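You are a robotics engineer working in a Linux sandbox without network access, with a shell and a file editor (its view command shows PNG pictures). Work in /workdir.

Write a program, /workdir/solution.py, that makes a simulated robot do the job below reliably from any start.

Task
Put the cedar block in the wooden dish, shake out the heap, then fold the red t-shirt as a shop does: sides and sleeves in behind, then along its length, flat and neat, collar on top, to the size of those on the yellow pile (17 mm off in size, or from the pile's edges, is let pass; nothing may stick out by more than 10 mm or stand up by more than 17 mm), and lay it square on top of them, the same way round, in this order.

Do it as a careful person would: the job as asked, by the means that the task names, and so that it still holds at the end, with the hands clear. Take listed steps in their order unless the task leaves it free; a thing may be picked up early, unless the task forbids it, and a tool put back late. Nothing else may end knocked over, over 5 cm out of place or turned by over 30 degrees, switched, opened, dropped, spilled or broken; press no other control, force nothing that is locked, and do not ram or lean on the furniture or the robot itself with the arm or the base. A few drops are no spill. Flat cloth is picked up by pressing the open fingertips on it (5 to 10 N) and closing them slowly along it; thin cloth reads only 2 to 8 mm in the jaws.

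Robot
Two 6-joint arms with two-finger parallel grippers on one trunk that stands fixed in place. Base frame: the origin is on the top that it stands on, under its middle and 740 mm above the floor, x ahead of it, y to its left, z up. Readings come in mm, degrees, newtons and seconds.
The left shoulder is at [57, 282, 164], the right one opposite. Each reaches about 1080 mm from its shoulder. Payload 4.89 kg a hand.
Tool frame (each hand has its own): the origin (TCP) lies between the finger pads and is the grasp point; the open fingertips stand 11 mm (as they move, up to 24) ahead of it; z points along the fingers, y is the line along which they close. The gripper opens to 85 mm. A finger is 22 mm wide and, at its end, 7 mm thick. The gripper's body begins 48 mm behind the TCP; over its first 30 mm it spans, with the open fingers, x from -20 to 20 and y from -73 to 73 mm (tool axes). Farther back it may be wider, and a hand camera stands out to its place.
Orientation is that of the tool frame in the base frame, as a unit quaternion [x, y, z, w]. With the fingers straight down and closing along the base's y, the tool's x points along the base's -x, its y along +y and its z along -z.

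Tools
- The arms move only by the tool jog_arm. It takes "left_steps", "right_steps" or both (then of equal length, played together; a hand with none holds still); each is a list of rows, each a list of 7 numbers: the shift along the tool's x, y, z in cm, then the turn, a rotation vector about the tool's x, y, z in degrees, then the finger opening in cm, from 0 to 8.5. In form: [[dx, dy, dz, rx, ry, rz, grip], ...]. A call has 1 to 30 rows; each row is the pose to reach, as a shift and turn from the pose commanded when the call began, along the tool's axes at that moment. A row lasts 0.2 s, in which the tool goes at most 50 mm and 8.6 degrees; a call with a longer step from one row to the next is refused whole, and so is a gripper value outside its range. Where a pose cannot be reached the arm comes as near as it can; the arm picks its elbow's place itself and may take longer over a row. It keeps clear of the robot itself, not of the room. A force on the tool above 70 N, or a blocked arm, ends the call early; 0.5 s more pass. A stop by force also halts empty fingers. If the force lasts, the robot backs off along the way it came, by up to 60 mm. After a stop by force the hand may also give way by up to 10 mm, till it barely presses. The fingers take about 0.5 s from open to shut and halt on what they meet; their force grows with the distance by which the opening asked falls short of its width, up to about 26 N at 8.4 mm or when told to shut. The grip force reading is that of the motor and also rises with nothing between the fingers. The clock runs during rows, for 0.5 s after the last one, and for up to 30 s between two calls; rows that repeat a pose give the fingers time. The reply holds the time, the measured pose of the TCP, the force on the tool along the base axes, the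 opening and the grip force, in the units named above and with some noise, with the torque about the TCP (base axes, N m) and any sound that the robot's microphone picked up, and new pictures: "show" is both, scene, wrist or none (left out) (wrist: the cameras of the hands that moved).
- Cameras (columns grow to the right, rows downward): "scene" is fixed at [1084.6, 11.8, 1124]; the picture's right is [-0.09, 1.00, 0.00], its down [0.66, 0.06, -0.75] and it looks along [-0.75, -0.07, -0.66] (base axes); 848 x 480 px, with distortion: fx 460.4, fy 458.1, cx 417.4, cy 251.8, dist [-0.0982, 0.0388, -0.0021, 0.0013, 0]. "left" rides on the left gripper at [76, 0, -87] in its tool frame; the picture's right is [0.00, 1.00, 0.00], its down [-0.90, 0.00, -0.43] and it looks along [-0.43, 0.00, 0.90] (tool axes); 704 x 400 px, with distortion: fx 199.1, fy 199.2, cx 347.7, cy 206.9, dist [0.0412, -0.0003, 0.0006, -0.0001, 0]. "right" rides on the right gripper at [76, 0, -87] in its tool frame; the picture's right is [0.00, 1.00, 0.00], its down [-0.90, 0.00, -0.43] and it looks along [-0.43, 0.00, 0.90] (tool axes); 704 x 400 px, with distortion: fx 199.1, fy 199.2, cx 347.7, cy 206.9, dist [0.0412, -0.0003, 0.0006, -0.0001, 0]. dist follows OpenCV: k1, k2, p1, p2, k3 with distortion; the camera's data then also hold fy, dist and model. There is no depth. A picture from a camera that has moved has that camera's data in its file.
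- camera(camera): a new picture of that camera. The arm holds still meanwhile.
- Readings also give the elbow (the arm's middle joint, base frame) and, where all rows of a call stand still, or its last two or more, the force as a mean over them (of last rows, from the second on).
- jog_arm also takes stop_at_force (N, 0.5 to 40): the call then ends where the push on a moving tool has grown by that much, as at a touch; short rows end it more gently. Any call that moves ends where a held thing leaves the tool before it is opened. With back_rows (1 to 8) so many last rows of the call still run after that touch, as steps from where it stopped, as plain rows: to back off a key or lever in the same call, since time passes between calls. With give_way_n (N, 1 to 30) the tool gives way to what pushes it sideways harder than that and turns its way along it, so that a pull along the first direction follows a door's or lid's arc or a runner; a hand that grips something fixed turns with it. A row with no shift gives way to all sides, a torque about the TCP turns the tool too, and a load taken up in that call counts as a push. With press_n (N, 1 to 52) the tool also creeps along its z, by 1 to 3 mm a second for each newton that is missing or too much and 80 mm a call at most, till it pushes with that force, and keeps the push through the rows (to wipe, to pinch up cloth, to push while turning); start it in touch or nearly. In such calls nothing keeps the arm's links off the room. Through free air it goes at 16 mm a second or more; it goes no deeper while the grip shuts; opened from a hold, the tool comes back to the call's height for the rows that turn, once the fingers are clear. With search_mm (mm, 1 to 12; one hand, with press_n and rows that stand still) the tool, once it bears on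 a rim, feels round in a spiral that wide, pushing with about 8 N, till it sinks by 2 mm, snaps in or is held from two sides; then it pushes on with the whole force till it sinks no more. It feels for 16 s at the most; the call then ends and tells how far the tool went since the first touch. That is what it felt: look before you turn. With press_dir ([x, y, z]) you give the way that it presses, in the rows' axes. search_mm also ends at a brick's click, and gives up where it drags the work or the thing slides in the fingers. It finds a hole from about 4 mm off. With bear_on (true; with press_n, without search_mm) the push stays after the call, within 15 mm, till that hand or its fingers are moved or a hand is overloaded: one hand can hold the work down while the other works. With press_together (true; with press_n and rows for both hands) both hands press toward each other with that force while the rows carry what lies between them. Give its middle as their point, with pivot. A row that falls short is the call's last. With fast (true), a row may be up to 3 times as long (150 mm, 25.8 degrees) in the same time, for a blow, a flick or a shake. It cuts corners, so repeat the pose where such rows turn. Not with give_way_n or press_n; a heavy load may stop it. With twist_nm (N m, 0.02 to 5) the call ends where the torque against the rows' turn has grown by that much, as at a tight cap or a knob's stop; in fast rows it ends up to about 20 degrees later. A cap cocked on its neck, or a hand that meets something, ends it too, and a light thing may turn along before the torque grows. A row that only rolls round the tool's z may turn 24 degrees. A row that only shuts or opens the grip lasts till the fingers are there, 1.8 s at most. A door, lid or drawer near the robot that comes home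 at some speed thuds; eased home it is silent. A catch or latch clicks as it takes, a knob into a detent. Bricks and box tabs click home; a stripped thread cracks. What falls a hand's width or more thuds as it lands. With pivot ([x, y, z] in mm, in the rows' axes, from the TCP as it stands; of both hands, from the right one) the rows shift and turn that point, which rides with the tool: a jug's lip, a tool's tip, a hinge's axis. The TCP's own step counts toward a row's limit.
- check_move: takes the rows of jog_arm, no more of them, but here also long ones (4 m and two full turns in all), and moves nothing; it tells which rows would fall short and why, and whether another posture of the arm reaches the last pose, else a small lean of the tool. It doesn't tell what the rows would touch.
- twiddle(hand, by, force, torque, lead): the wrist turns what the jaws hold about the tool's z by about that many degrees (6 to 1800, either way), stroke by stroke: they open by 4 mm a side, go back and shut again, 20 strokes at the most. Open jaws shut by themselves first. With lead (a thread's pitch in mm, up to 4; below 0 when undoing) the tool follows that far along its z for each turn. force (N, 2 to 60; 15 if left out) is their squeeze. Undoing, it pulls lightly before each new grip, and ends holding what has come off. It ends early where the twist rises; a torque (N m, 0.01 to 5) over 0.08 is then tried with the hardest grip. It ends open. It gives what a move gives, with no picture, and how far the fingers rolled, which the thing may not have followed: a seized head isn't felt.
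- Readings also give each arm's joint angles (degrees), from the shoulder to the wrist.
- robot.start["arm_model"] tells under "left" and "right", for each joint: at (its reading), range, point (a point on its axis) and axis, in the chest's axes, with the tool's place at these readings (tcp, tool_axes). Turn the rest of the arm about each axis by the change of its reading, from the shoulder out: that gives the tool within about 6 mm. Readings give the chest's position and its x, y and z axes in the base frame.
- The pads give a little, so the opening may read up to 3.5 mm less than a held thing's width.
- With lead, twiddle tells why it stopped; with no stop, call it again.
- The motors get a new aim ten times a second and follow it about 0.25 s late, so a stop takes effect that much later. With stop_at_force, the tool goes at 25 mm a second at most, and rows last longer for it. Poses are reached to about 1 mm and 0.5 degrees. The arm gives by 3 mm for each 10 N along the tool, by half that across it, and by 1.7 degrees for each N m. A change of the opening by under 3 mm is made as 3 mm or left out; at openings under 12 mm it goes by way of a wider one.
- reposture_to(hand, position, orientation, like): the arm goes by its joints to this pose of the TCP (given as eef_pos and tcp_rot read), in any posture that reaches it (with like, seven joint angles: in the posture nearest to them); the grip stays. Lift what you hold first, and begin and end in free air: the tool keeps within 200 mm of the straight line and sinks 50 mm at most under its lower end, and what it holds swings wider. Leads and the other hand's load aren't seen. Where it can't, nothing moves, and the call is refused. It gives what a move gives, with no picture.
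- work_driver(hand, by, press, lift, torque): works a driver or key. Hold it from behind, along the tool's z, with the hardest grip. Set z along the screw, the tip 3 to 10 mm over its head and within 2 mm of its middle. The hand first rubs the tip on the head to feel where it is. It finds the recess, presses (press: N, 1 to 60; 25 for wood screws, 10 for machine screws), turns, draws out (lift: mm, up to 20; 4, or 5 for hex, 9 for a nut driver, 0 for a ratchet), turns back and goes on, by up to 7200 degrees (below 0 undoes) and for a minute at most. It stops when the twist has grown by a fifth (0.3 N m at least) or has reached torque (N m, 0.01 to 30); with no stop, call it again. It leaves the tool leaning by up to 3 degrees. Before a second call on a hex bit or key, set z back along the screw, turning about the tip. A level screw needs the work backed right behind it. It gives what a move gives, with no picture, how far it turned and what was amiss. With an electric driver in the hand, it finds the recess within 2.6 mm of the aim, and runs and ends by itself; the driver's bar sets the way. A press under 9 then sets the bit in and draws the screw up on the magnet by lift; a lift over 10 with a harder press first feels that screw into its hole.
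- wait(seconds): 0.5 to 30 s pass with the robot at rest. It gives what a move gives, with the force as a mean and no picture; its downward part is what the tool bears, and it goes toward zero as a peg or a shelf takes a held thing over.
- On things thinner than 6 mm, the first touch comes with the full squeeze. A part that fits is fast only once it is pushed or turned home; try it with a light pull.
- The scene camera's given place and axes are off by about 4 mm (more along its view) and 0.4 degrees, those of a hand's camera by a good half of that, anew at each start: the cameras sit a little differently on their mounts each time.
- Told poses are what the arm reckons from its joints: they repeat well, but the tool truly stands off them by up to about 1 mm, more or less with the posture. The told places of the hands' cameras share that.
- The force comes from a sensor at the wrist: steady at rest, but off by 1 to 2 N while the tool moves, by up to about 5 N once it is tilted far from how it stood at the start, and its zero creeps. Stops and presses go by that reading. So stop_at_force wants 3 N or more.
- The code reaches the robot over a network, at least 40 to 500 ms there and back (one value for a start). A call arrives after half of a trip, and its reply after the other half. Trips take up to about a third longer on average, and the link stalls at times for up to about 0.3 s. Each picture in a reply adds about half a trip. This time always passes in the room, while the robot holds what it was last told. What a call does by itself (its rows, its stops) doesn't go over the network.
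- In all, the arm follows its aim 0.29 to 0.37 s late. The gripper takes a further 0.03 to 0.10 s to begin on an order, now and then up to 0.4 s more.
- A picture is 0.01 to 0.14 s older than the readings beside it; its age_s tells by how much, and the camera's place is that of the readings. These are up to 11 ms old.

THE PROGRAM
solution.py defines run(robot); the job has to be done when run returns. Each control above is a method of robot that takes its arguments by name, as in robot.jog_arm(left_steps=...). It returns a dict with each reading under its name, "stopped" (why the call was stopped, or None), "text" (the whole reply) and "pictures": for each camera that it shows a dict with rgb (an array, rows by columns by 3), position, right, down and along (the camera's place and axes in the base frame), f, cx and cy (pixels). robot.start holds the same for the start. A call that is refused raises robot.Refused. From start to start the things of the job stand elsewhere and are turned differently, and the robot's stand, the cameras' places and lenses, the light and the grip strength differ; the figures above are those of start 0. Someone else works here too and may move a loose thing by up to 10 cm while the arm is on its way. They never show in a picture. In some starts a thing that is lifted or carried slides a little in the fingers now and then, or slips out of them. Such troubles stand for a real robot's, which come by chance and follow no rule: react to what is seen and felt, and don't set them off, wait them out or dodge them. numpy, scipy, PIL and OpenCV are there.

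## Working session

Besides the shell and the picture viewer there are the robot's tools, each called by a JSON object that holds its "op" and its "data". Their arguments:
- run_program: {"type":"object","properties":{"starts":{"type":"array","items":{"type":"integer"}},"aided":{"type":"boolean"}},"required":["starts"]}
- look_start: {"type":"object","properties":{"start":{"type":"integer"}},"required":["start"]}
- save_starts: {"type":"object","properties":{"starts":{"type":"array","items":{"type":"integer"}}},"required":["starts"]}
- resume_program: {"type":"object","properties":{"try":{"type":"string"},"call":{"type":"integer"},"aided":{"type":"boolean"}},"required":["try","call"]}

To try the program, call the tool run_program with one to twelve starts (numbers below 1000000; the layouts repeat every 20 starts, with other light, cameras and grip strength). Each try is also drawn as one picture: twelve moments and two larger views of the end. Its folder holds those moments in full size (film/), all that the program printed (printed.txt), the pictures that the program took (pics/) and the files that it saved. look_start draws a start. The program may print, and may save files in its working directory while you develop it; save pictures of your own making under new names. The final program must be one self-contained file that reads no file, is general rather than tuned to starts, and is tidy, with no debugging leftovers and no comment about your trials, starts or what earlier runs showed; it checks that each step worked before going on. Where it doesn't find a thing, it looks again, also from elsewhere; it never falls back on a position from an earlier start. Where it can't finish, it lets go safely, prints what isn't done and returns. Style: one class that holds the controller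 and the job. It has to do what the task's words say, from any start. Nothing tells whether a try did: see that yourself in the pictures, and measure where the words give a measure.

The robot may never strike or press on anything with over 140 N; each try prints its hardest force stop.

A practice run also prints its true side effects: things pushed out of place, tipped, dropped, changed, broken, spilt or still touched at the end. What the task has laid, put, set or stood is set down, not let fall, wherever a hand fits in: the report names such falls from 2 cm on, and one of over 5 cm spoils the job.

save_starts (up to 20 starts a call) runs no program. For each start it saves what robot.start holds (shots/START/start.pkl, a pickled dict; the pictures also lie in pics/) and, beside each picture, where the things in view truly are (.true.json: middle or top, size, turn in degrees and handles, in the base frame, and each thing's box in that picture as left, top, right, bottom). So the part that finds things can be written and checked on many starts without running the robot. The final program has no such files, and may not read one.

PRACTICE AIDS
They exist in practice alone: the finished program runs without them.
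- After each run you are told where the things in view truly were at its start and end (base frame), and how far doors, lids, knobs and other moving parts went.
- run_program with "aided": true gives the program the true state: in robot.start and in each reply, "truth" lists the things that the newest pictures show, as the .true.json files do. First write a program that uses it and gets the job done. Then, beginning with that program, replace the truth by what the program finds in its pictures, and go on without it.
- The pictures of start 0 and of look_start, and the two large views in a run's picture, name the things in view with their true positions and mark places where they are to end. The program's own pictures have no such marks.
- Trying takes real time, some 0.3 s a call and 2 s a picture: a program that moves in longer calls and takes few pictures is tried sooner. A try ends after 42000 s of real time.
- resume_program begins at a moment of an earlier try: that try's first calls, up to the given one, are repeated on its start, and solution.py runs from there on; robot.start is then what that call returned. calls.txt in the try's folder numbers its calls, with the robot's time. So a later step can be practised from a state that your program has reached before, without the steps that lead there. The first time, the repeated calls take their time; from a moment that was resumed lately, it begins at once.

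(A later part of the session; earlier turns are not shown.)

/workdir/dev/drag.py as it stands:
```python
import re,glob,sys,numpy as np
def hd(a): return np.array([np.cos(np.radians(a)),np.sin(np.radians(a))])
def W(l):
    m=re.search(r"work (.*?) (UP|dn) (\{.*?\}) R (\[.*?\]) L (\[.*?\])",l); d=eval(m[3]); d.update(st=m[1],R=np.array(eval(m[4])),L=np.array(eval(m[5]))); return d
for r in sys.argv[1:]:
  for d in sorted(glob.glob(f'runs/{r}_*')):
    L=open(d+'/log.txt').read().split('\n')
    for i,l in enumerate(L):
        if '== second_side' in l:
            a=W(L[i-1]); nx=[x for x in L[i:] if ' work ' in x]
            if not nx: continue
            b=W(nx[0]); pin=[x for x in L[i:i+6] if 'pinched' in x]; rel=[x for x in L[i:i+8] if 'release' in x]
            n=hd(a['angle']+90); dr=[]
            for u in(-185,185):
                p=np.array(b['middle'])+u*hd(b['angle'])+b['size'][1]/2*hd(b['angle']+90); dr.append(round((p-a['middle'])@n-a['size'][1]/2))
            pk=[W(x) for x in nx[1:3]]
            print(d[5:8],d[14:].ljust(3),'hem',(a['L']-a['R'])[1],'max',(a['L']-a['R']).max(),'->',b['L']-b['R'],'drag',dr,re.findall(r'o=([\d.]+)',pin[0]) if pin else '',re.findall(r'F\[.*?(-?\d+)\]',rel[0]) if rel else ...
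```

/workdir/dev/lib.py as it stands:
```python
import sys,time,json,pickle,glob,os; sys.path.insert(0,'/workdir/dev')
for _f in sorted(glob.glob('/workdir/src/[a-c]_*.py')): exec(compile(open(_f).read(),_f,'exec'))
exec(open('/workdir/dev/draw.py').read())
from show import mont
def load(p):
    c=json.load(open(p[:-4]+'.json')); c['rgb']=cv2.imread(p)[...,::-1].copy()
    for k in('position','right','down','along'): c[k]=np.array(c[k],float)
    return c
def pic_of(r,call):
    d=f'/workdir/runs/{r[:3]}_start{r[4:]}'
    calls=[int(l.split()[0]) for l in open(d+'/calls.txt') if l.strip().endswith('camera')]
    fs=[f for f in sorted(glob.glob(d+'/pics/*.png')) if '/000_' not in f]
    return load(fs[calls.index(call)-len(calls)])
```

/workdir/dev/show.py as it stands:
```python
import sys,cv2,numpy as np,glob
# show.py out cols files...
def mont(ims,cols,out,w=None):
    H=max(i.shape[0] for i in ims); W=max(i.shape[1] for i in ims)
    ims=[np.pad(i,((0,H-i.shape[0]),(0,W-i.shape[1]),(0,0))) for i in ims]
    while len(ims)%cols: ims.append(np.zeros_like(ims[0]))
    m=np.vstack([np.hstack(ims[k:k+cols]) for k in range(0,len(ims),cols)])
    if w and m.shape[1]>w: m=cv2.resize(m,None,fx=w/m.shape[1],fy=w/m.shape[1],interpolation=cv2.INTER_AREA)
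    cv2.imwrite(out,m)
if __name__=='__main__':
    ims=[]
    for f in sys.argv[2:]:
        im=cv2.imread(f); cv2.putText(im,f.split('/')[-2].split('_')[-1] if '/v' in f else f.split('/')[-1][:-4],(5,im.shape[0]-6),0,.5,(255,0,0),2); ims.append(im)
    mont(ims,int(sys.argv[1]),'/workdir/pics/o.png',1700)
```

{"op": "run_program", "data": {"starts": [154,160,162,164,166,168,170,171,173,176,177,178], "aided": true}}

```text
start 154: the program ran to its end; ended at 417 s after 137 calls; force stops 0; side effects: none; picture: runs/043_start154/film.png
truly, at the start (base frame, mm): cedar block middle [330.0, 275.0, 51.0], turned 95.0 degrees; wooden dish top [363.0, -505.0, 5.0], turned 120.0 degrees; red t-shirt middle [6.0, 198.0, 31.0], its own corners (two of the hem, then the upper outer ends) [[74.0, 194.0, 2.0], [15.0, 195.0, 2.0], [-19.0, 299.0, 1.0], [54.0, 119.0, 1.0]], the middle of its top edge [-93.0, 216.0, 2.0], 21% lying open; folded child t-shirt middle [312.0, 278.0, 31.0], turned 81.0 degrees
truly, at the end (base frame, mm): cedar block middle [370.0, -505.0, 14.0], turned -150.0 degrees; wooden dish top [363.0, -505.0, 5.0], turned 120.0 degrees; red t-shirt middle [324.0, 277.0, 53.0], its own corners (two of the hem, then the upper outer ends) [[237.0, 247.0, 49.0], [248.0, 305.0, 49.0], [280.0, 233.0, 56.0], [289.0, 297.0, 46.0]], the middle of its top edge [213.0, 303.0, 43.0], 29% lying open; folded child t-shirt middle [312.0, 278.0, 31.0], turned 81.0 degrees; wooden dish middle [363.0, -505.0, 12.0], turned 120.0 degrees; folded child t-shirt middle [315.0, 280.0, 10.0], turned 80.0 degrees
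ok 417 4456

start 160: the program ran to its end; ended at 722 s after 229 calls; force stops 0; side effects: none; picture: runs/043_start160/film.png
truly, at the start (base frame, mm): cedar block middle [489.0, 259.0, 51.0], turned 94.0 degrees; wooden dish top [442.0, -495.0, 5.0], turned 85.0 degrees; red t-shirt middle [159.0, 197.0, 31.0], its own corners (two of the hem, then the upper outer ends) [[227.0, 200.0, 2.0], [169.0, 195.0, 2.0], [124.0, 295.0, 1.0], [214.0, 123.0, 1.0]], the middle of its top edge [59.0, 205.0, 2.0], 20% lying open; folded child t-shirt middle [471.0, 262.0, 31.0], turned 80.0 degrees; folded child t-shirt middle [474.0, 265.0, 10.0], turned 78.0 degrees; wooden dish middle [442.0, -495.0, 12.0], turned 85.0 degrees
truly, at the end (base frame, mm): cedar block middle [441.0, -495.0, 14.0], turned 175.0 degrees; wooden dish top [442.0, -495.0, 5.0], turned 85.0 degrees; red t-shirt middle [484.0, 262.0, 53.0], its own corners (two of the hem, then the upper outer ends) [[384.0, 235.0, 51.0], [393.0, 323.0, 48.0], [443.0, 210.0, 59.0], [509.0, 245.0, 46.0]], the middle of its top edge [371.0, 297.0, 43.0], 29% lying open; folded child t-shirt middle [472.0, 265.0, 31.0], turned 79.0 degrees; folded child t-shirt middle [475.0, 266.0, 10.0], turned 78.0 degrees; wooden dish middle [442.0, -495.0, 12.0], turned 85.0 degrees
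ok 722 6356

start 162: the program ran to its end; ended at 642 s after 208 calls; force stops 0; side effects: none; picture: runs/043_start162/film.png
truly, at the start (base frame, mm): cedar block middle [471.0, 230.0, 51.0], turned 107.0 degrees; wooden dish top [490.0, -513.0, 5.0], turned 82.0 degrees; red t-shirt middle [179.0, 98.0, 31.0], its own corners (two of the hem, then the upper outer ends) [[247.0, 100.0, 2.0], [188.0, 96.0, 2.0], [145.0, 196.0, 1.0], [234.0, 23.0, 1.0]], the middle of its top edge [79.0, 107.0, 2.0], 20% lying open; folded child t-shirt middle [453.0, 229.0, 31.0], turned 93.0 degrees; folded child t-shirt middle [455.0, 232.0, 10.0], turned 91.0 degrees
truly, at the end (base frame, mm): cedar block middle [492.0, -517.0, 14.0], turned 172.0 degrees; wooden dish top [490.0, -513.0, 5.0], turned 82.0 degrees; red t-shirt middle [464.0, 236.0, 53.0], its own corners (two of the hem, then the upper outer ends) [[384.0, 176.0, 50.0], [383.0, 281.0, 48.0], [426.0, 193.0, 60.0], [459.0, 242.0, 54.0]], the middle of its top edge [344.0, 225.0, 43.0], 29% lying open; folded child t-shirt middle [455.0, 231.0, 31.0], turned 92.0 degrees; folded child t-shirt middle [456.0, 233.0, 10.0], turned 91.0 degrees; wooden dish middle [490.0, -513.0, 12.0], turned 82.0 degrees
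FAIL Stop('time') 641 5782

start 164: the program ran to its end; ended at 679 s after 215 calls; force stops 0; side effects: none; picture: runs/043_start164/film.png
truly, at the start (base frame, mm): cedar block middle [439.0, 212.0, 51.0], turned 103.0 degrees; wooden dish top [491.0, -527.0, 5.0], turned 108.0 degrees; red t-shirt middle [109.0, 134.0, 31.0], its own corners (two of the hem, then the upper outer ends) [[172.0, 157.0, 2.0], [118.0, 135.0, 1.0], [46.0, 217.0, 1.0], [183.0, 80.0, 1.0]], the middle of its top edge [10.0, 112.0, 2.0], 21% lying open; folded child t-shirt middle [421.0, 212.0, 31.0], turned 89.0 degrees; folded child t-shirt middle [424.0, 215.0, 10.0], turned 87.0 degrees
truly, at the end (base frame, mm): cedar block middle [489.0, -530.0, 14.0], turned -162.0 degrees; wooden dish top [491.0, -527.0, 5.0], turned 108.0 degrees; red t-shirt middle [432.0, 206.0, 53.0], its own corners (two of the hem, then the upper outer ends) [[343.0, 156.0, 49.0], [351.0, 211.0, 48.0], [392.0, 147.0, 64.0], [402.0, 173.0, 46.0]], the middle of its top edge [318.0, 208.0, 43.0], 27% lying open; folded child t-shirt middle [423.0, 214.0, 31.0], turned 88.0 degrees; folded child t-shirt middle [424.0, 216.0, 10.0], turned 87.0 degrees; wooden dish middle [491.0, -527.0, 12.0], turned 108.0 degrees
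ok 678 6343

start 166: the program ran to its end; ended at 683 s after 188 calls; force stops 0; side effects: none; picture: runs/043_start166/film.png
truly, at the start (base frame, mm): cedar block middle [311.0, 221.0, 51.0], turned 138.0 degrees; wooden dish top [325.0, -501.0, 5.0], turned 101.0 degrees; red t-shirt middle [-25.0, 161.0, 31.0], its own corners (two of the hem, then the upper outer ends) [[41.0, 147.0, 2.0], [-17.0, 156.0, 2.0], [-37.0, 264.0, 1.0], [11.0, 75.0, 1.0]], the middle of its top edge [-121.0, 192.0, 2.0], 20% lying open
truly, at the end (base frame, mm): cedar block middle [329.0, -510.0, 14.0], turned 12.0 degrees; wooden dish top [328.0, -506.0, 5.0], turned 102.0 degrees; red t-shirt middle [304.0, 222.0, 52.0], its own corners (two of the hem, then the upper outer ends) [[242.0, 151.0, 52.0], [218.0, 208.0, 51.0], [304.0, 143.0, 55.0], [273.0, 191.0, 46.0]], the middle of its top edge [200.0, 168.0, 43.0], 28% lying open; folded child t-shirt middle [296.0, 211.0, 31.0], turned 123.0 degrees; folded child t-shirt middle [296.0, 215.0, 10.0], turned 122.0 degrees; wooden dish middle [328.0, -506.0, 12.0], turned 102.0 degrees
FAIL Stop('time') 680 6740

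start 168: the program ran to its end; ended at 435 s after 151 calls; force stops 0; side effects: none; picture: runs/043_start168/film.png
truly, at the start (base frame, mm): cedar block middle [466.0, 214.0, 51.0], turned 74.0 degrees; wooden dish top [479.0, -528.0, 5.0], turned 89.0 degrees; red t-shirt middle [102.0, 175.0, 31.0], its own corners (two of the hem, then the upper outer ends) [[168.0, 162.0, 2.0], [110.0, 171.0, 2.0], [90.0, 277.0, 1.0], [139.0, 90.0, 1.0]], the middle of its top edge [5.0, 205.0, 2.0], 21% lying open; folded child t-shirt middle [450.0, 224.0, 31.0], turned 60.0 degrees; folded child t-shirt middle [454.0, 225.0, 10.0], turned 58.0 degrees; wooden dish middle [479.0, -528.0, 12.0], turned 89.0 degrees
truly, at the end (base frame, mm): cedar block middle [481.0, -528.0, 14.0], turned 0.0 degrees; wooden dish top [479.0, -528.0, 5.0], turned 89.0 degrees; red t-shirt middle [459.0, 218.0, 53.0], its own corners (two of the hem, then the upper outer ends) [[372.0, 228.0, 47.0], [413.0, 296.0, 46.0], [422.0, 186.0, 62.0], [389.0, 161.0, 50.0]], the middle of its top edge [367.0, 300.0, 43.0], 30% lying open; folded child t-shirt middle [451.0, 224.0, 31.0], turned 60.0 degrees; folded child t-shirt middle [454.0, 225.0, 10.0], turned 58.0 degrees; wooden dish middle [479.0, -528.0, 12.0], turned 89.0 degrees
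ok 435 4419

start 170: the program ran to its end; ended at 773 s after 222 calls; force stops 0; side effects: none; picture: runs/043_start170/film.png
truly, at the start (base frame, mm): cedar block middle [319.0, 327.0, 51.0], turned 126.0 degrees; wooden dish top [280.0, -494.0, 5.0], turned 74.0 degrees; red t-shirt middle [6.0, 150.0, 31.0], its own corners (two of the hem, then the upper outer ends) [[73.0, 158.0, 2.0], [15.0, 149.0, 1.0], [-37.0, 244.0, 1.0], [67.0, 80.0, 1.0]], the middle of its top edge [-95.0, 150.0, 2.0], 20% lying open; folded child t-shirt middle [302.0, 320.0, 31.0], turned 111.0 degrees; folded child t-shirt middle [304.0, 324.0, 10.0], turned 110.0 degrees
truly, at the end (base frame, mm): cedar block middle [280.0, -496.0, 14.0], turned 166.0 degrees; wooden dish top [280.0, -494.0, 5.0], turned 74.0 degrees; red t-shirt middle [315.0, 322.0, 53.0], its own corners (two of the hem, then the upper outer ends) [[265.0, 223.0, 50.0], [238.0, 316.0, 56.0], [319.0, 260.0, 66.0], [312.0, 261.0, 54.0]], the middle of its top edge [206.0, 288.0, 43.0], 30% lying open; folded child t-shirt middle [302.0, 320.0, 31.0], turned 111.0 degrees; folded child t-shirt middle [304.0, 324.0, 10.0], turned 110.0 degrees; wooden dish middle [280.0, -494.0, 12.0], turned 74.0 degrees
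ok 773 7227

start 171: the program ran to its end; ended at 672 s after 195 calls; force stops 0; side effects: none; picture: runs/043_start171/film.png
truly, at the start (base frame, mm): cedar block middle [467.0, 256.0, 51.0], turned 107.0 degrees; wooden dish top [449.0, -543.0, 5.0], turned 105.0 degrees; red t-shirt middle [129.0, 144.0, 31.0], its own corners (two of the hem, then the upper outer ends) [[192.0, 169.0, 2.0], [138.0, 145.0, 2.0], [63.0, 223.0, 1.0], [206.0, 92.0, 1.0]], the middle of its top edge [32.0, 117.0, 2.0], 20% lying open; folded child t-shirt middle [449.0, 255.0, 31.0], turned 93.0 degrees; folded child t-shirt middle [451.0, 258.0, 10.0], turned 91.0 degrees
truly, at the end (base frame, mm): cedar block middle [452.0, -542.0, 14.0], turned -165.0 degrees; wooden dish top [449.0, -543.0, 5.0], turned 105.0 degrees; red t-shirt middle [455.0, 261.0, 53.0], its own corners (two of the hem, then the upper outer ends) [[375.0, 194.0, 52.0], [371.0, 298.0, 47.0], [437.0, 208.0, 60.0], [394.0, 258.0, 49.0]], the middle of its top edge [342.0, 273.0, 43.0], 30% lying open; folded child t-shirt middle [449.0, 255.0, 31.0], turned 93.0 degrees; folded child t-shirt middle [451.0, 258.0, 10.0], turned 91.0 degrees; wooden dish middle [449.0, -543.0, 12.0], turned 105.0 degrees
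FAIL Stop('time') 672 6376

start 173: the program ran to its end; ended at 664 s after 218 calls; force stops 0; side effects: none; picture: runs/043_start173/film.png
truly, at the start (base frame, mm): cedar block middle [462.0, 146.0, 51.0], turned 87.0 degrees; wooden dish top [455.0, -487.0, 5.0], turned 126.0 degrees; red t-shirt middle [178.0, 212.0, 31.0], its own corners (two of the hem, then the upper outer ends) [[243.0, 229.0, 2.0], [187.0, 212.0, 2.0], [123.0, 300.0, 1.0], [247.0, 151.0, 1.0]], the middle of its top edge [78.0, 199.0, 2.0], 20% lying open; folded child t-shirt middle [445.0, 151.0, 31.0], turned 73.0 degrees; folded child t-shirt middle [449.0, 153.0, 10.0], turned 71.0 degrees; wooden dish middle [455.0, -487.0, 12.0], turned 126.0 degrees
truly, at the end (base frame, mm): cedar block middle [451.0, -491.0, 14.0], turned 36.0 degrees; wooden dish top [455.0, -491.0, 5.0], turned 125.0 degrees; red t-shirt middle [309.0, -93.0, 4.0], its own corners (two of the hem, then the upper outer ends) [[505.0, -279.0, 2.0], [553.0, 15.0, 13.0], [239.0, 154.0, 2.0], [255.0, -196.0, 17.0]], the middle of its top edge [125.0, -81.0, 2.0], 89% lying open; folded child t-shirt middle [445.0, 153.0, 31.0], turned 73.0 degrees; folded child t-shirt middle [449.0, 154.0, 10.0], turned 72.0 degrees; project board middle [230.0, -60.0, -273.0], turned 90.0 degrees; yellow one-by-six brick middle [329.0, 121.0, -257.0], turned -92.0 degrees; white one-by-two window frame middle [333.0, -241.0, -248.0], turned 93.0 degrees; blue one-by-two brick middle [331.0, -308.0, -257.0], turned 88.0 degrees; yellow one-by-six brick middle [333.0, 248.0, -257.0], turned 92.0 degrees; white one-by-two window frame middle [332.0, -368.0, -248.0], turned 90.0 degrees
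FAIL Stop('time') 664 6369

start 176: the program ran to its end; ended at 616 s after 207 calls; force stops 0; side effects: none; picture: runs/043_start176/film.png
truly, at the start (base frame, mm): cedar block middle [436.0, 291.0, 51.0], turned 103.0 degrees; wooden dish top [460.0, -565.0, 5.0], turned 79.0 degrees; red t-shirt middle [154.0, 205.0, 30.0], its own corners (two of the hem, then the upper outer ends) [[222.0, 200.0, 2.0], [163.0, 202.0, 1.0], [130.0, 306.0, 1.0], [200.0, 125.0, 1.0]], the middle of its top edge [54.0, 225.0, 2.0], 21% lying open; folded child t-shirt middle [418.0, 292.0, 31.0], turned 89.0 degrees; folded child t-shirt middle [421.0, 295.0, 10.0], turned 88.0 degrees
truly, at the end (base frame, mm): cedar block middle [467.0, -556.0, 14.0], turned 169.0 degrees; wooden dish top [462.0, -565.0, 5.0], turned 79.0 degrees; red t-shirt middle [429.0, 285.0, 53.0], its own corners (two of the hem, then the upper outer ends) [[349.0, 259.0, 51.0], [352.0, 275.0, 50.0], [385.0, 208.0, 50.0], [402.0, 250.0, 58.0]], the middle of its top edge [313.0, 304.0, 43.0], 27% lying open; folded child t-shirt middle [419.0, 292.0, 31.0], turned 89.0 degrees; folded child t-shirt middle [421.0, 295.0, 10.0], turned 88.0 degrees; wooden dish middle [462.0, -565.0, 12.0], turned 79.0 degrees
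ok 616 5605

start 177: the program ran to its end; ended at 665 s after 206 calls; force stops 0; side effects: none; picture: runs/043_start177/film.png
truly, at the start (base frame, mm): cedar block middle [427.0, 295.0, 51.0], turned 88.0 degrees; wooden dish top [440.0, -479.0, 5.0], turned 103.0 degrees; red t-shirt middle [162.0, 105.0, 31.0], its own corners (two of the hem, then the upper outer ends) [[229.0, 97.0, 2.0], [170.0, 102.0, 2.0], [142.0, 207.0, 1.0], [204.0, 23.0, 1.0]], the middle of its top edge [63.0, 129.0, 2.0], 21% lying open; folded child t-shirt middle [410.0, 300.0, 31.0], turned 73.0 degrees; folded child t-shirt middle [414.0, 302.0, 10.0], turned 72.0 degrees; wooden dish middle [440.0, -479.0, 12.0], turned 103.0 degrees
truly, at the end (base frame, mm): cedar block middle [441.0, -484.0, 14.0], turned 14.0 degrees; wooden dish top [440.0, -479.0, 5.0], turned 103.0 degrees; red t-shirt middle [383.0, -43.0, 9.0], its own corners (two of the hem, then the upper outer ends) [[164.0, 42.0, 5.0], [155.0, -98.0, 2.0], [435.0, -65.0, 1.0], [519.0, 10.0, 20.0]], the middle of its top edge [573.0, -40.0, 2.0], 72% lying open; folded child t-shirt middle [410.0, 316.0, 31.0], turned 73.0 degrees; folded child t-shirt middle [414.0, 314.0, 10.0], turned 73.0 degrees; wooden dish middle [440.0, -479.0, 12.0], turned 103.0 degrees
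FAIL Stop('time') 665 6310

start 178: the program ran to its end; ended at 484 s after 163 calls; force stops 0; side effects: none; picture: runs/043_start178/film.png
truly, at the start (base frame, mm): cedar block middle [450.0, 311.0, 51.0], turned 132.0 degrees; wooden dish top [458.0, -494.0, 5.0], turned 84.0 degrees; red t-shirt middle [167.0, 200.0, 31.0], its own corners (two of the hem, then the upper outer ends) [[233.0, 187.0, 2.0], [175.0, 196.0, 2.0], [155.0, 302.0, 1.0], [203.0, 115.0, 1.0]], the middle of its top edge [71.0, 230.0, 2.0], 20% lying open; folded child t-shirt middle [434.0, 303.0, 31.0], turned 118.0 degrees; folded child t-shirt middle [435.0, 307.0, 10.0], turned 116.0 degrees
truly, at the end (base frame, mm): cedar block middle [458.0, -496.0, 14.0], turned 174.0 degrees; wooden dish top [458.0, -494.0, 5.0], turned 84.0 degrees; red t-shirt middle [446.0, 303.0, 53.0], its own corners (two of the hem, then the upper outer ends) [[402.0, 237.0, 50.0], [378.0, 274.0, 48.0], [438.0, 236.0, 60.0], [431.0, 211.0, 54.0]], the middle of its top edge [328.0, 258.0, 44.0], 29% lying open; folded child t-shirt middle [434.0, 303.0, 31.0], turned 118.0 degrees; folded child t-shirt middle [435.0, 307.0, 10.0], turned 116.0 degrees; wooden dish middle [458.0, -494.0, 12.0], turned 84.0 degrees
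ok 484 4994
```

```bash
cd /workdir; grep -H 'setback\|relief\|AGAIN\|ONPILE\| done' runs/043_*/log.txt | sed "s/runs.043_start//;s/.log.txt//;s/R \[.*ONPILE//;s/{'lies.*'top_z': \([0-9]*\).*/z\1/" | cut -c1-190; python3 dev/drag.py 043
```

```text
154: 75   232  2857 setback: the arms have no room for a move
154:121   392  4339 work packet UP {'middle': [323, 278], 'angle': -9.0, 'size': [221, 192]}  [0, -8, 7, -1] off [4, 5] turn -1.9 z74
154:126   407  4446 work packet UP {'middle': [323, 278], 'angle': -9.4, 'size': [222, 191]}  [0, -8, 7, 0] off [4, 5] turn -2.3 z72
154:133   412  4452 relief [52, 56, 60, 64, 66] z72
154:137   417  4456 done
160:111   341  3560 work packet UP {'middle': [468, 270], 'angle': -9.6, 'size': [218, 188]}  [-11, -3, 7, -5] off [-4, 6] turn -0.9 z79
160:116   356  3674 work packet UP {'middle': [468, 269], 'angle': -9.0, 'size': [218, 189]}  [-10, -3, 6, -4] off [-4, 5] turn -0.3 z75
160:123   362  3681 relief [56, 62, 70, 72, 110] z75
160:127   366  3685 done
160:127   366  3685 AGAIN
160:216   697  6262 work packet UP {'middle': [471, 269], 'angle': -10.2, 'size': [227, 193]}  [-3, -2, 8, 3] off [-1, 4] turn -0.8 z81
160:221   712  6347 work packet UP {'middle': [471, 269], 'angle': -10.6, 'size': [227, 194]}  [-3, -2, 9, 3] off [-1, 3] turn -1.2 z77
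160:228   719  6354 relief [52, 60, 70, 72, 110] z77
162: 96   298  3148 work packet UP {'middle': [459, 235], 'angle': 4.6, 'size': [238, 198]}  [3, -1, 11, 6] off [3, 6] turn 2.4 z77
162:101   314  3279 work packet UP {'middle': [458, 234], 'angle': 4.3, 'size': [237, 199]}  [3, -1, 12, 6] off [3, 6] turn 2.1 z75
162:108   322  3287 relief [50, 56, 64, 68, 108] z75
162:112   328  3293 done
162:112   328  3293 AGAIN
162:196   617  5681 work packet UP {'middle': [454, 239], 'angle': 2.0, 'size': [235, 188]}  [-1, 6, 10, -4] off [-4, 9] turn 0.8 z83
162:201   633  5774 work packet UP {'middle': [454, 238], 'angle': 2.0, 'size': [235, 190]}  [-1, 6, 10, -6] off [-4, 8] turn 0.8 z77
162:208   641  5782 relief [48, 58, 66, 76, 110] z77
162:208   641  5782 setback: the shirt does not lie flat
162:    note('AGAIN'); J.do_shirt(); J.travel(PARKED)
164:110   347  3812 work packet UP {'middle': [420, 207], 'angle': 2.2, 'size': [222, 190]}  [-4, 0, -1, 7] off [-2, -6] turn 2.2 z76
164:115   363  3948 work packet UP {'middle': [420, 207], 'angle': 2.2, 'size': [226, 190]}  [-4, 0, -1, 7] off [-2, -6] turn 2.2 z73
164:122   369  3956 relief [56, 62, 68, 68, 110] z73
164:126   376  3961 done
164:126   376  3961 AGAIN
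164:202   653  6237 work packet UP {'middle': [424, 209], 'angle': 0.4, 'size': [225, 184]}  [0, -2, -5, 6] off [0, -5] turn 1.6 z75
164:207   669  6335 work packet UP {'middle': [422, 211], 'angle': 0.3, 'size': [230, 184]}  [0, 2, -5, 6] off [-2, -3] turn 1.5 z72
164:214   676  6341 relief [52, 60, 68, 70, 110] z72
166: 52   156  1642 setback: the cloth is not in the right hand
166: 67   215  2372 setback: the cloth is not in the right hand
166:182   663  6651 work packet UP {'middle': [295, 216], 'angle': 29.0, 'size': [236, 183]}  [11, 0, 14, -6] off [3, 6] turn -5.7 z72
166:187   680  6739 work packet UP {'middle': [295, 215], 'angle': 29.2, 'size': [236, 185]}  [11, 0, 14, -5] off [3, 6] turn -5.5 z71
166:188   680  6740 setback: the shirt does not lie square on the pile
168:135   411  4296 work packet UP {'middle': [449, 225], 'angle': -35.2, 'size': [234, 196]}  [1, 6, 9, 5] off [-2, 2] turn -5.4 z76
168:140   425  4408 work packet UP {'middle': [448, 225], 'angle': -35.2, 'size': [235, 196]}  [2, 6, 9, 5] off [-3, 3] turn -5.4 z73
168:147   430  4414 relief [56, 64, 70, 74, 94] z73
168:151   435  4419 done
170:206   744  7125 work packet UP {'middle': [306, 320], 'angle': 25.3, 'size': [226, 195]}  [1, -2, 5, 8] off [3, 0] turn 3.5 z77
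170:211   761  7214 work packet UP {'middle': [307, 320], 'angle': 25.3, 'size': [228, 196]}  [1, -2, 5, 8] off [4, -1] turn 3.5 z75
170:218   767  7221 relief [52, 60, 66, 68, 104] z75
170:222   773  7227 done
171:195   672  6376 work None UP {'middle': [444, 263], 'angle': 4.5, 'size': [232, 203]}  [-6, 3, 15, 6] off [-4, 9] turn 2.0 z76
171:195   672  6376 setback: a fold did not come out neatly
173:109   307  3304 work packet UP {'middle': [441, 149], 'angle': -18.2, 'size': [231, 190]}  [-4, 4, 1, 6] off [-5, -1] turn -1.3 z77
173:114   322  3410 work packet UP {'middle': [441, 149], 'angle': -17.6, 'size': [231, 192]}  [-4, 4, 2, 7] off [-4, -1] turn -0.6 z75
173:121   326  3416 relief [48, 56, 64, 68, 70] z75
173:125   331  3421 done
173:125   331  3421 AGAIN
173:187   556  5539 setback: a fold did not come out neatly
173:    note('AGAIN'); J.do_shirt(); J.travel(PARKED)
176: 28    49    66 setback: the block does not go into the dish
176: 74   198  1939 setback: the cloth is not in the left hand
176:191   589  5467 work packet UP {'middle': [416, 283], 'angle': 0.0, 'size': [234, 178]}  [-1, 5, -7, 0] off [-3, -3] turn 0.0 z74
176:196   605  5593 work packet UP {'middle': [416, 282], 'angle': -0.7, 'size': [235, 180]}  [-1, 5, -7, 2] off [-3, -4] turn -0.7 z73
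176:203   610  5599 relief [50, 60, 70, 72, 90] z73
176:207   616  5605 done
177: 97   272  2822 work packet UP {'middle': [417, 272], 'angle': -5.0, 'size': [226, 185]}  [12, -11, -7, 30] off [17, -22] turn 11.0 z76
177:102   286  2980 work packet UP {'middle': [416, 272], 'angle': -5.2, 'size': [227, 185]}  [16, -10, -7, 30] off [16, -22] turn 10.7 z72
177:103   286  2981 setback: the shirt does not lie square on the pile
177:196   637  6114 setback: a fold did not come out neatly
178: 83   249  2953 setback: the cloth is not in the right hand
178:147   460  4881 work packet UP {'middle': [432, 303], 'angle': 28.5, 'size': [236, 188]}  [0, 6, 0, 2] off [-2, 1] turn 1.4 z75
178:152   475  4984 work packet UP {'middle': [431, 303], 'angle': 28.2, 'size': [238, 188]}  [0, 8, 0, 1] off [-3, 1] turn 1.1 z72
178:159   480  4990 relief [54, 60, 66, 68, 72] z72
178:163   484  4994 done
043 154 hem 239 max 321 -> [173 179 183 183 183 181 182 166] drag [-3, -3] ['3.4', '2.3'] ['2', '2'] [[221, 185], [221, 192]]
043 160 hem 247 max 309 -> [176 180 185 186 184 184 185 188] drag [-1, -2] ['2.9', '3.5'] ['1', '1'] [[226, 182], [218, 188]]
043 160 hem 244 max 312 -> [186 186 185 186 186 182 185 181] drag [-6, -1] ['3.5', '2.4'] ['1', '2'] [[231, 191], [227, 193]]
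043 162 hem 232 max 310 -> [177 176 181 183 180 180 181 183] drag [1, 0] ['3.2', '2.6'] ['1', '2'] [[234, 180], [235, 182]]
043 162 hem 236 max 315 -> [179 184 186 182 180 177 178 169] drag [-5, 8] ['3.8', '3.8'] ['1', '0'] [[234, 185], [234, 187]]
043 164 hem 237 max 306 -> [171 176 182 179 179 177 178 181] drag [-2, -4] ['2.0', '3.2'] ['0', '1'] [[231, 187], [222, 190]]
043 164 hem 231 max 311 -> [161 166 171 174 177 177 178 176] drag [4, -2] ['2.8', '4.0'] ['1', '1'] [[232, 183], [225, 184]]
043 166 hem 239 max 313 -> [174 177 179 179 177 176 180 179] drag [0, -3] ['3.2', '4.8'] ['1', '1'] [[237, 184], [232, 184]]
043 168 hem 236 max 301 -> [175 179 181 181 181 180 185 185] drag [-1, 9] ['4.0', '5.2'] ['2', '2'] [[226, 192], [227, 188]]
043 170 hem 240 max 310 -> [177 182 177 176 174 174 177 175] drag [-5, -4] ['2.3', '2.3'] ['2', '2'] [[239, 188], [226, 195]]
043 171 hem 243 max 315 -> [186 187 188 186 183 186 190 193] drag [-4, -2] ['1.9', '1.9'] ['1', '1'] [[230, 195], [232, 203]]
043 173 hem 231 max 320 -> [171 180 181 183 184 185 186 190] drag [0, -5] ['2.9', '4.8'] ['0', '2'] [[229, 193], [226, 189]]
043 176 hem 216 max 287 -> [153 166 170 171 172 173 176 166] drag [-1, 0] ['3.2', '4.4'] ['2', '1'] [[223, 174], [228, 171]]
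043 177 hem 236 max 311 -> [176 180 178 181 179 180 179 181] drag [-1, -2] ['2.1', '2.4'] ['1', '1'] [[238, 188], [239, 185]]
043 178 hem 232 max 310 -> [170 174 176 178 181 181 182 184] drag [1, -6] ['3.2', '4.8'] ['1', '1'] [[233, 181], [236, 188]]
```

```bash
cd /workdir && python3 dev/stat.py 043; for d in runs/043_*; do echo $d $(grep -o '== [a-z_]*' $d/log.txt | cut -c4-7 | tr '\n' ' '); done
```

```text
043_154  d(.51)d o(.35)d o(.68)d | Hn 66:top.43 hem.84 ov.81 w41 dn | Hn 77:top.89 hem.95 ov.96 w17 dn | Tf 87:top.94 hem.98 ov.94 w12 UP | f 97:one side in o4.2/2.7
043_160  d(.45)d o(.69)d o(.93)d | Sf 67:top.84 hem.88 ov.92 w24 UP | Tn 77:top.70 hem.97 ov.94 w15 UP | f 87:one side in o3.3/4.0 d(.43)d o(.71)d | Hn 159:top.79 hem.98 ov.91 w15 dn | Sf 172:top.69 hem.90 ov.91 w20 UP | Tn 182:top.74 hem.98 ov.95 w13 UP | f 192:one side in o4.0/3.3
043_162  d(.50)d o(.77)U | Tn 54:top.74 hem.98 ov.92 w11 UP | f 64:one side in o5.8/4.8 d(.50)d o(.59)d o(.92)d | Tf 154:top.95 hem.96 ov.95 w11 UP | f 164:one side in o3.5/3.8
043_164  d(.49)d o(.73)U o(.93)d | Sf 66:top.70 hem.96 ov.90 w12 UP | Tn 76:top.66 hem.95 ov.92 w13 UP | f 86:one side in o4.0/4.8 d(.45)d o(.61)d o(.94)d | Tf 168:top.88 hem.97 ov.94 w12 UP | f 178:one side in o4.4/4.8
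043_166  d(.36)d d(.43)d o(.40)d o(.50)d o(.70)U o(.84)d | Sn 109:top.36 hem.96 ov.81 w39 dn | Hf 119:top.84 hem.98 ov.94 w13 UP | Sn 130:top.79 hem.91 ov.94 w25 UP | Tn 140:top.83 hem.98 ov.93 w16 UP | f 150:one side in o3.6/4.0
043_168  d(.40)d o(.86)d | Sf 59:top.78 hem.56 ov.89 w39 UP | Tn 72:top.78 hem.84 ov.92 w10 UP | Sn 83:top.85 hem.96 ov.92 w9 UP | Tn 93:top.89 hem.96 ov.95 w8 UP | f 103:one side in o4.4/5.2
043_170  d(.46)d o(.53)d o(.66)U o(.88)d | Tf 82:top.36 hem.92 ov.81 w39 UP | Hn 91:top.63 hem.87 ov.86 w43 UP | Sn 102:top.76 hem.57 ov.89 w52 UP | Tn 112:top.84 hem.82 ov.90 w19 UP | Sn 123:top.61 hem.93 ov.92 w20 UP | Tn 132:top.84 hem.84 ov.92 w18 UP o(.65)d | Hn 152:top.28 hem.58 ov.60 w32 dn o(.87)d | Sf 173:top.74 hem.95 ov.91 w16 UP | f 182:one side in o3.2/5.3
043_171  d(.32)d o(.71)d | Hn 59:top.82 hem.98 ov.92 w9 dn | Sf 71:top.87 hem.98 ov.95 w19 UP | Tn 82:top.80 hem.99 ov.94 w17 UP | Sn 95:top.72 hem.98 ov.94 w24 UP | Tn 105:top.68 hem.98 ov.94 w20 UP | Sn 116:top.52 hem.98 ov.89 w36 UP o(.86)d | Sf 140:top.54 hem.97 ov.89 w32 UP | Sf 152:top.92 hem.97 ov.96 w19 dn | Sf 162:top.75 hem.96 ov.94 w15 UP | f 171:one side in o3.0/3.0
043_173  d(.55)d o(.69)U o(.93)d | Tf 67:top.90 hem.98 ov.95 w13 UP | f 77:one side in o4.8/4.8 d(.31)d o(.65)U o(.94)d | Sf 167:top.77 hem.98 ov.93 w14 UP | Tn 177:top.74 hem.98 ov.94 w12 UP | f 187:None dn {'m o4.4/2.0 d(.64)d o(.77)U | T None
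043_176  d(.51)d o(.77)d | Tf 69:top.68 hem.93 ov.90 w16 UP | Sf 83:top.58 hem.34 ov.39 w28 dn o(.78)d | Tf 106:top.51 hem.97 ov.91 w20 UP | Sn 119:top.55 hem.98 ov.95 w22 UP | Sf 129:top.93 hem.97 ov.95 w13 dn | Sf 139:top.88 hem.99 ov.94 w12 UP | Tn 149:top.76 hem.98 ov.96 w10 UP | f 159:one side in o3.6/4.8
043_177  d(.48)d o(.77)d | Tf 56:top.83 hem.96 ov.89 w8 UP | f 66:one side in o3.5/5.6 d(.19)d o(.75)d | Hn 135:top.68 hem.86 ov.86 w25 dn | Sf 146:top.74 hem.85 ov.87 w30 UP | Tf 156:top.29 hem.86 ov.79 w34 dn | Hn 165:top.79 hem.94 ov.88 w15 dn | Sf 176:top.74 hem.82 ov.86 w33 UP | Tn 186:top.61 hem.91 ov.91 w15 UP | f 196:None dn {'m o2.8/2.4 | H None
043_178  d(.46)d o(.37)d o(.79)d o(.91)U | Tn 78:top.68 hem.87 ov.92 w16 UP | Sf 92:top.53 hem.31 ov.48 w26 dn o(.74)d | Tf 113:top.95 hem.92 ov.95 w12 UP | f 123:one side in o5.2/4.8
runs/043_start154 take draw open open rela rela rela rela firs seco coll stac
runs/043_start160 take draw open open rela rela firs seco coll stac draw open rela rela rela firs seco coll stac
runs/043_start162 take draw open rela firs seco coll stac tow stac draw open open rela firs seco coll stac tow stac
runs/043_start164 take draw open open rela rela firs seco coll stac draw open open rela firs seco coll stac
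runs/043_start166 take draw open draw open open open open rela rela rela rela firs seco coll stac tow stac
runs/043_start168 take draw open rela rela rela rela firs seco coll stac tow stac
runs/043_start170 take draw open open open rela rela rela rela rela rela open rela open rela firs seco coll stac
runs/043_start171 take draw open rela rela rela rela rela rela open rela rela rela firs seco coll stac
runs/043_start173 take draw open open rela firs seco coll stac tow stac draw open open rela rela firs draw open rela
runs/043_start176 take draw open rela rela open rela rela rela rela rela firs seco coll stac tow stac
runs/043_start177 take draw open rela firs seco coll stac tow stac draw open rela rela rela rela rela rela firs rela
runs/043_start178 take draw open open open rela rela open rela firs seco coll stac
```

```bash
cd /workdir && python3 dev/hm2.py 043
```

```text
(no output)
```

View /workdir/pics/o.png

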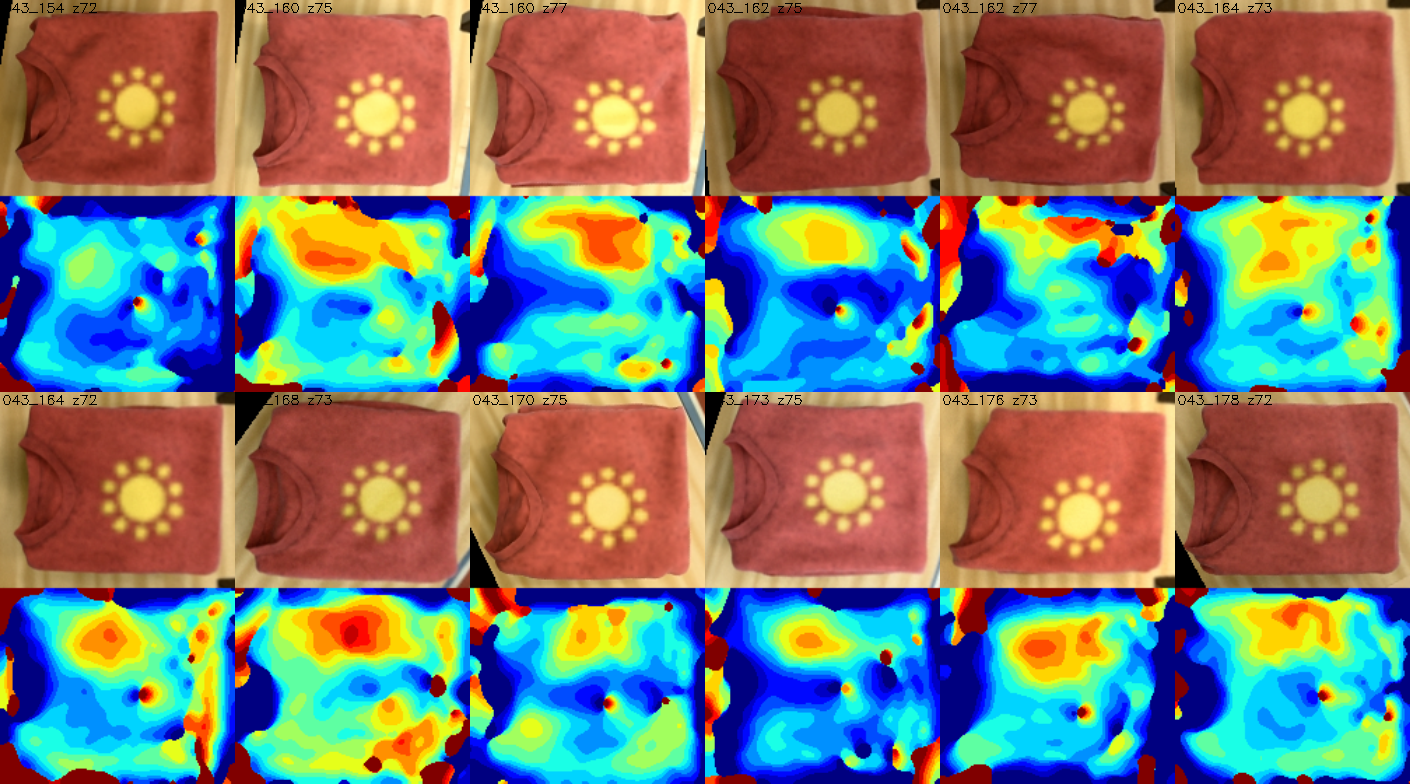

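```bash
cd /workdir && python3 dev/show.py 5 $(ls runs/043_start177/v*work.jpg | sed -n '3,6p') runs/043_start177/v186_first_side.jpg runs/043_start177/v196_work.jpg runs/043_start173/v177_first_side.jpg runs/043_start173/v187_work.jpg $(ls runs/043_start171/v*work.jpg | tail -3) $(ls runs/043_start166/v*work.jpg | tail -4); sed -n '/== collar_down/,/setback/p' runs/043_start177/log.txt | cut -c1-330 | head -30; sed -n 1,28p runs/043_start176/log.txt | cut -c1-200
```

```text
 72   209  2239 == collar_down
 75   218  2290 pinched l[361, 118, -1, -162, -2, 5] o=4.5 F[0, 3, 10] r[215, 75, -1, 18, -13, 1] o=2.8 F[-1, 1, 5]
 76   221  2342 release l[484, -263, 16, -162, 0, 0] o=2.4 F[0, 0, 1] r[342, -315, 16, 18, 0, 0] o=2.8 F[0, 0, 1]
 80   230  2391 work packet UP {'middle': [390, -221], 'angle': 107.7, 'size': [238, 188]} R [-84, -90, -93, -95, -95, -94, -92, -90] L [83, 94, 94, 94, 93, 94, 96, 98]  {'lies_open': 0.27, 'top_z': 40, 'own_corners': [[456, -265, 8], [386, -283, 3], [457, -209, 23], [465, -194, 9]], 'neck': [425, -313, 4]}
 80   230  2391 == stack
 82   231  2393 find_pile {'middle': [406, 295], 'angle': 163.4, 'size': [219, 184]}
 82   231  2393 == tow
 84   237  2449 pinched l[520, 570, 280, 0, 0, 0] o=85.0 F[0, -1, 0] r[362, -131, 1, 18, 0, 0] o=5.2 F[-1, 3, 9]
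 85   240  2503 release l[520, 570, 280, 0, 0, 0] o=85.0 F[0, -1, 0] r[278, 98, 14, 20, 0, 0] o=5.2 F[0, 0, 0]
 88   245  2529 work packet UP {'middle': [301, -2], 'angle': 102.7, 'size': [239, 185]} R [-84, -92, -95, -95, -94, -93, -91, -87] L [81, 93, 93, 91, 90, 92, 93, 95]  {'lies_open': 0.27, 'top_z': 39, 'own_corners': [[365, -52, 8], [293, -64, 4], [368, 7, 24], [378, 20, 9]], 'neck': [329, -95, 2]}
 88   245  2529 == stack
 90   247  2531 find_pile {'middle': [407, 298], 'angle': 164.1, 'size': [220, 184]}
 93   259  2607 pinched l[216, 67, 0, 17, -11, -3] o=7.7 F[-1, 3, 15] r[346, 106, 0, 197, 11, 3] o=8.0 F[0, 5, 13]
 93   259  2608 route [281, 86, 0, 197, 136] [[291, 84, 60, 197], [492, 274, 74, 76], [500, 272, 62, 76], [499, 272, 54, 76]]
 94   266  2777 release l[515, 338, 54, -104, 0, 0] o=6.3 F[1, -1, 5] r[483, 206, 54, 76, 0, 0] o=6.6 F[1, 0, 2]
 97   272  2822 work packet UP {'middle': [417, 272], 'angle': -5.0, 'size': [226, 185]} R [-90, -90, -92, -94, -95, -91, -92, -91] L [87, 93, 93, 93, 92, 92, 92, 92] ONPILE [12, -11, -7, 30] off [17, -22] turn 11.0 {'lies_open': 0.27, 'top_z': 76, 'own_corners': [[347, 211, 40], [358, 291, 49], [400, 213, 63], [413, 181, 36]], 
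102   286  2980 work packet UP {'middle': [416, 272], 'angle': -5.2, 'size': [227, 185]} R [-88, -92, -92, -94, -94, -92, -92, -92] L [87, 93, 93, 93, 93, 93, 93, 93] ONPILE [16, -10, -7, 30] off [16, -22] turn 10.7 {'lies_open': 0.28, 'top_z': 72, 'own_corners': [[346, 211, 38], [358, 292, 49], [399, 212, 61], [412, 182, 31]], 
103   286  2981 setback: the shirt does not lie square on the pile
  5     4     7 find_dish {'middle': [453, -566], 'angle': 170.0, 'size': [170, 116]}
  5     4     7 find_pile {'middle': [419, 285], 'angle': 180.0, 'size': [220, 180]}
  5     4     7 edge 618.0
  5     4     7 == take_block
  7     8    11 find_block {'middle': [434, 287], 'angle': 104.0, 'size': [64, 34], 'floor': np.int64(42)}
  9    11    15 find_block {'middle': [431, 293], 'angle': 103.2, 'size': [66, 33], 'floor': np.int64(42)}
 14    21    28 find_dish {'middle': [460, -566], 'angle': 169.4, 'size': [158, 115]}
 18    28    38 find_dish {'middle': [459, -566], 'angle': 169.7, 'size': [161, 115]}
 22    36    49 find_dish {'middle': [460, -566], 'angle': 169.5, 'size': [161, 114]}
 26    44    60 find_dish {'middle': [460, -566], 'angle': 169.4, 'size': [161, 115]}
 28    49    66 setback: the block does not go into the dish
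 29    50    68 release l[520, 570, 280, 0, 0, 0] o=85.2 F[0, 0, 0] r[460, -567, 23, -11, 0, 0] o=0.0 F[0, 0, 4]
 32    54    72 find_dish {'middle': [460, -569], 'angle': 169.2, 'size': [161, 112]}
 33    54    73 find_block {'middle': [465, -562], 'angle': 168.7, 'size': [69, 36], 'floor': np.int64(6)}
 35    57    76 find_pile {'middle': [419, 287], 'angle': 180.0, 'size': [220, 180]}
 37    60    80 cloth top0.46 hem0.03 ov0.25 w34 UP CUT {'lies_open': 0.21, 'top_z': 105, 'own_corners': [[222, 200, 2], [163, 202, 1], [130, 306, 1], [200, 125, 1]], 'neck': [54, 225, 2]}
 39    62    83 cloth top0.00 hem0.42 ov0.22 w30 dn whole {'lies_open': 0.21, 'top_z': 105, 'own_corners': [[222, 200, 2], [163, 202, 1], [130, 306, 1], [200, 125, 1]], 'neck': [54, 225, 2]}
 39    62    83 == draw_out
 41    74   327 pinched l[520, 570, 280, 0, 0, 0] o=85.2 F[0, 0, 0] r[202, 118, 0, 0, 0, 0] o=4.8 F[-1, 3, 14]
 43    81   451 hung [450, -130, 490, 90, 0] l[520, 570, 280, 0, 0, 0] o=85.2 F[0, 0, 0] r[450, -130, 490, 0, 0, 0] o=2.4 F[0, 1, -1]
 43    81   451 lay at [142, 8, 90]
 45    90   585 release l[520, 570, 280, 0, 0, 0] o=85.2 F[1, 0, 0] r[142, 8, 7, 0, 6, 0] o=2.4 F[1, 1, 1]
 48    95   622 cloth top0.00 hem0.57 ov0.51 w38 dn whole {'lies_open': 0.41, 'top_z': 36, 'own_corners': [[413, -58, 2], [620, 31, 4], [591, -15, 1], [148, -12, 9]], 'neck': [360, 53, 2]}
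 48    95   622 == open_up
 51   111   811 pinched l[596, 24, 0, -176, 0, 0] o=2.8 F[0, -2, 8] r[148, -4, 0, 34, 0, 0] o=6.0 F[0, 0, 8]
 54   123  1040 hung [450, -100, 470, 90, 508] l[450, 154, 470, -90, 0, 0] o=2.8 F[0, -1, 0] r[450, -354, 470, 120, 0, 0] o=3.6 F[0, 2, 0]
 54   123  1040 lay at [235, -260, 114]
 56   131  1176 release l[132, -28, 7, -66, 0, 0] o=2.8 F[1, -1, 1] r[338, -492, 7, 144, 8, 14] o=3.6 F[0, 3, 1]
```

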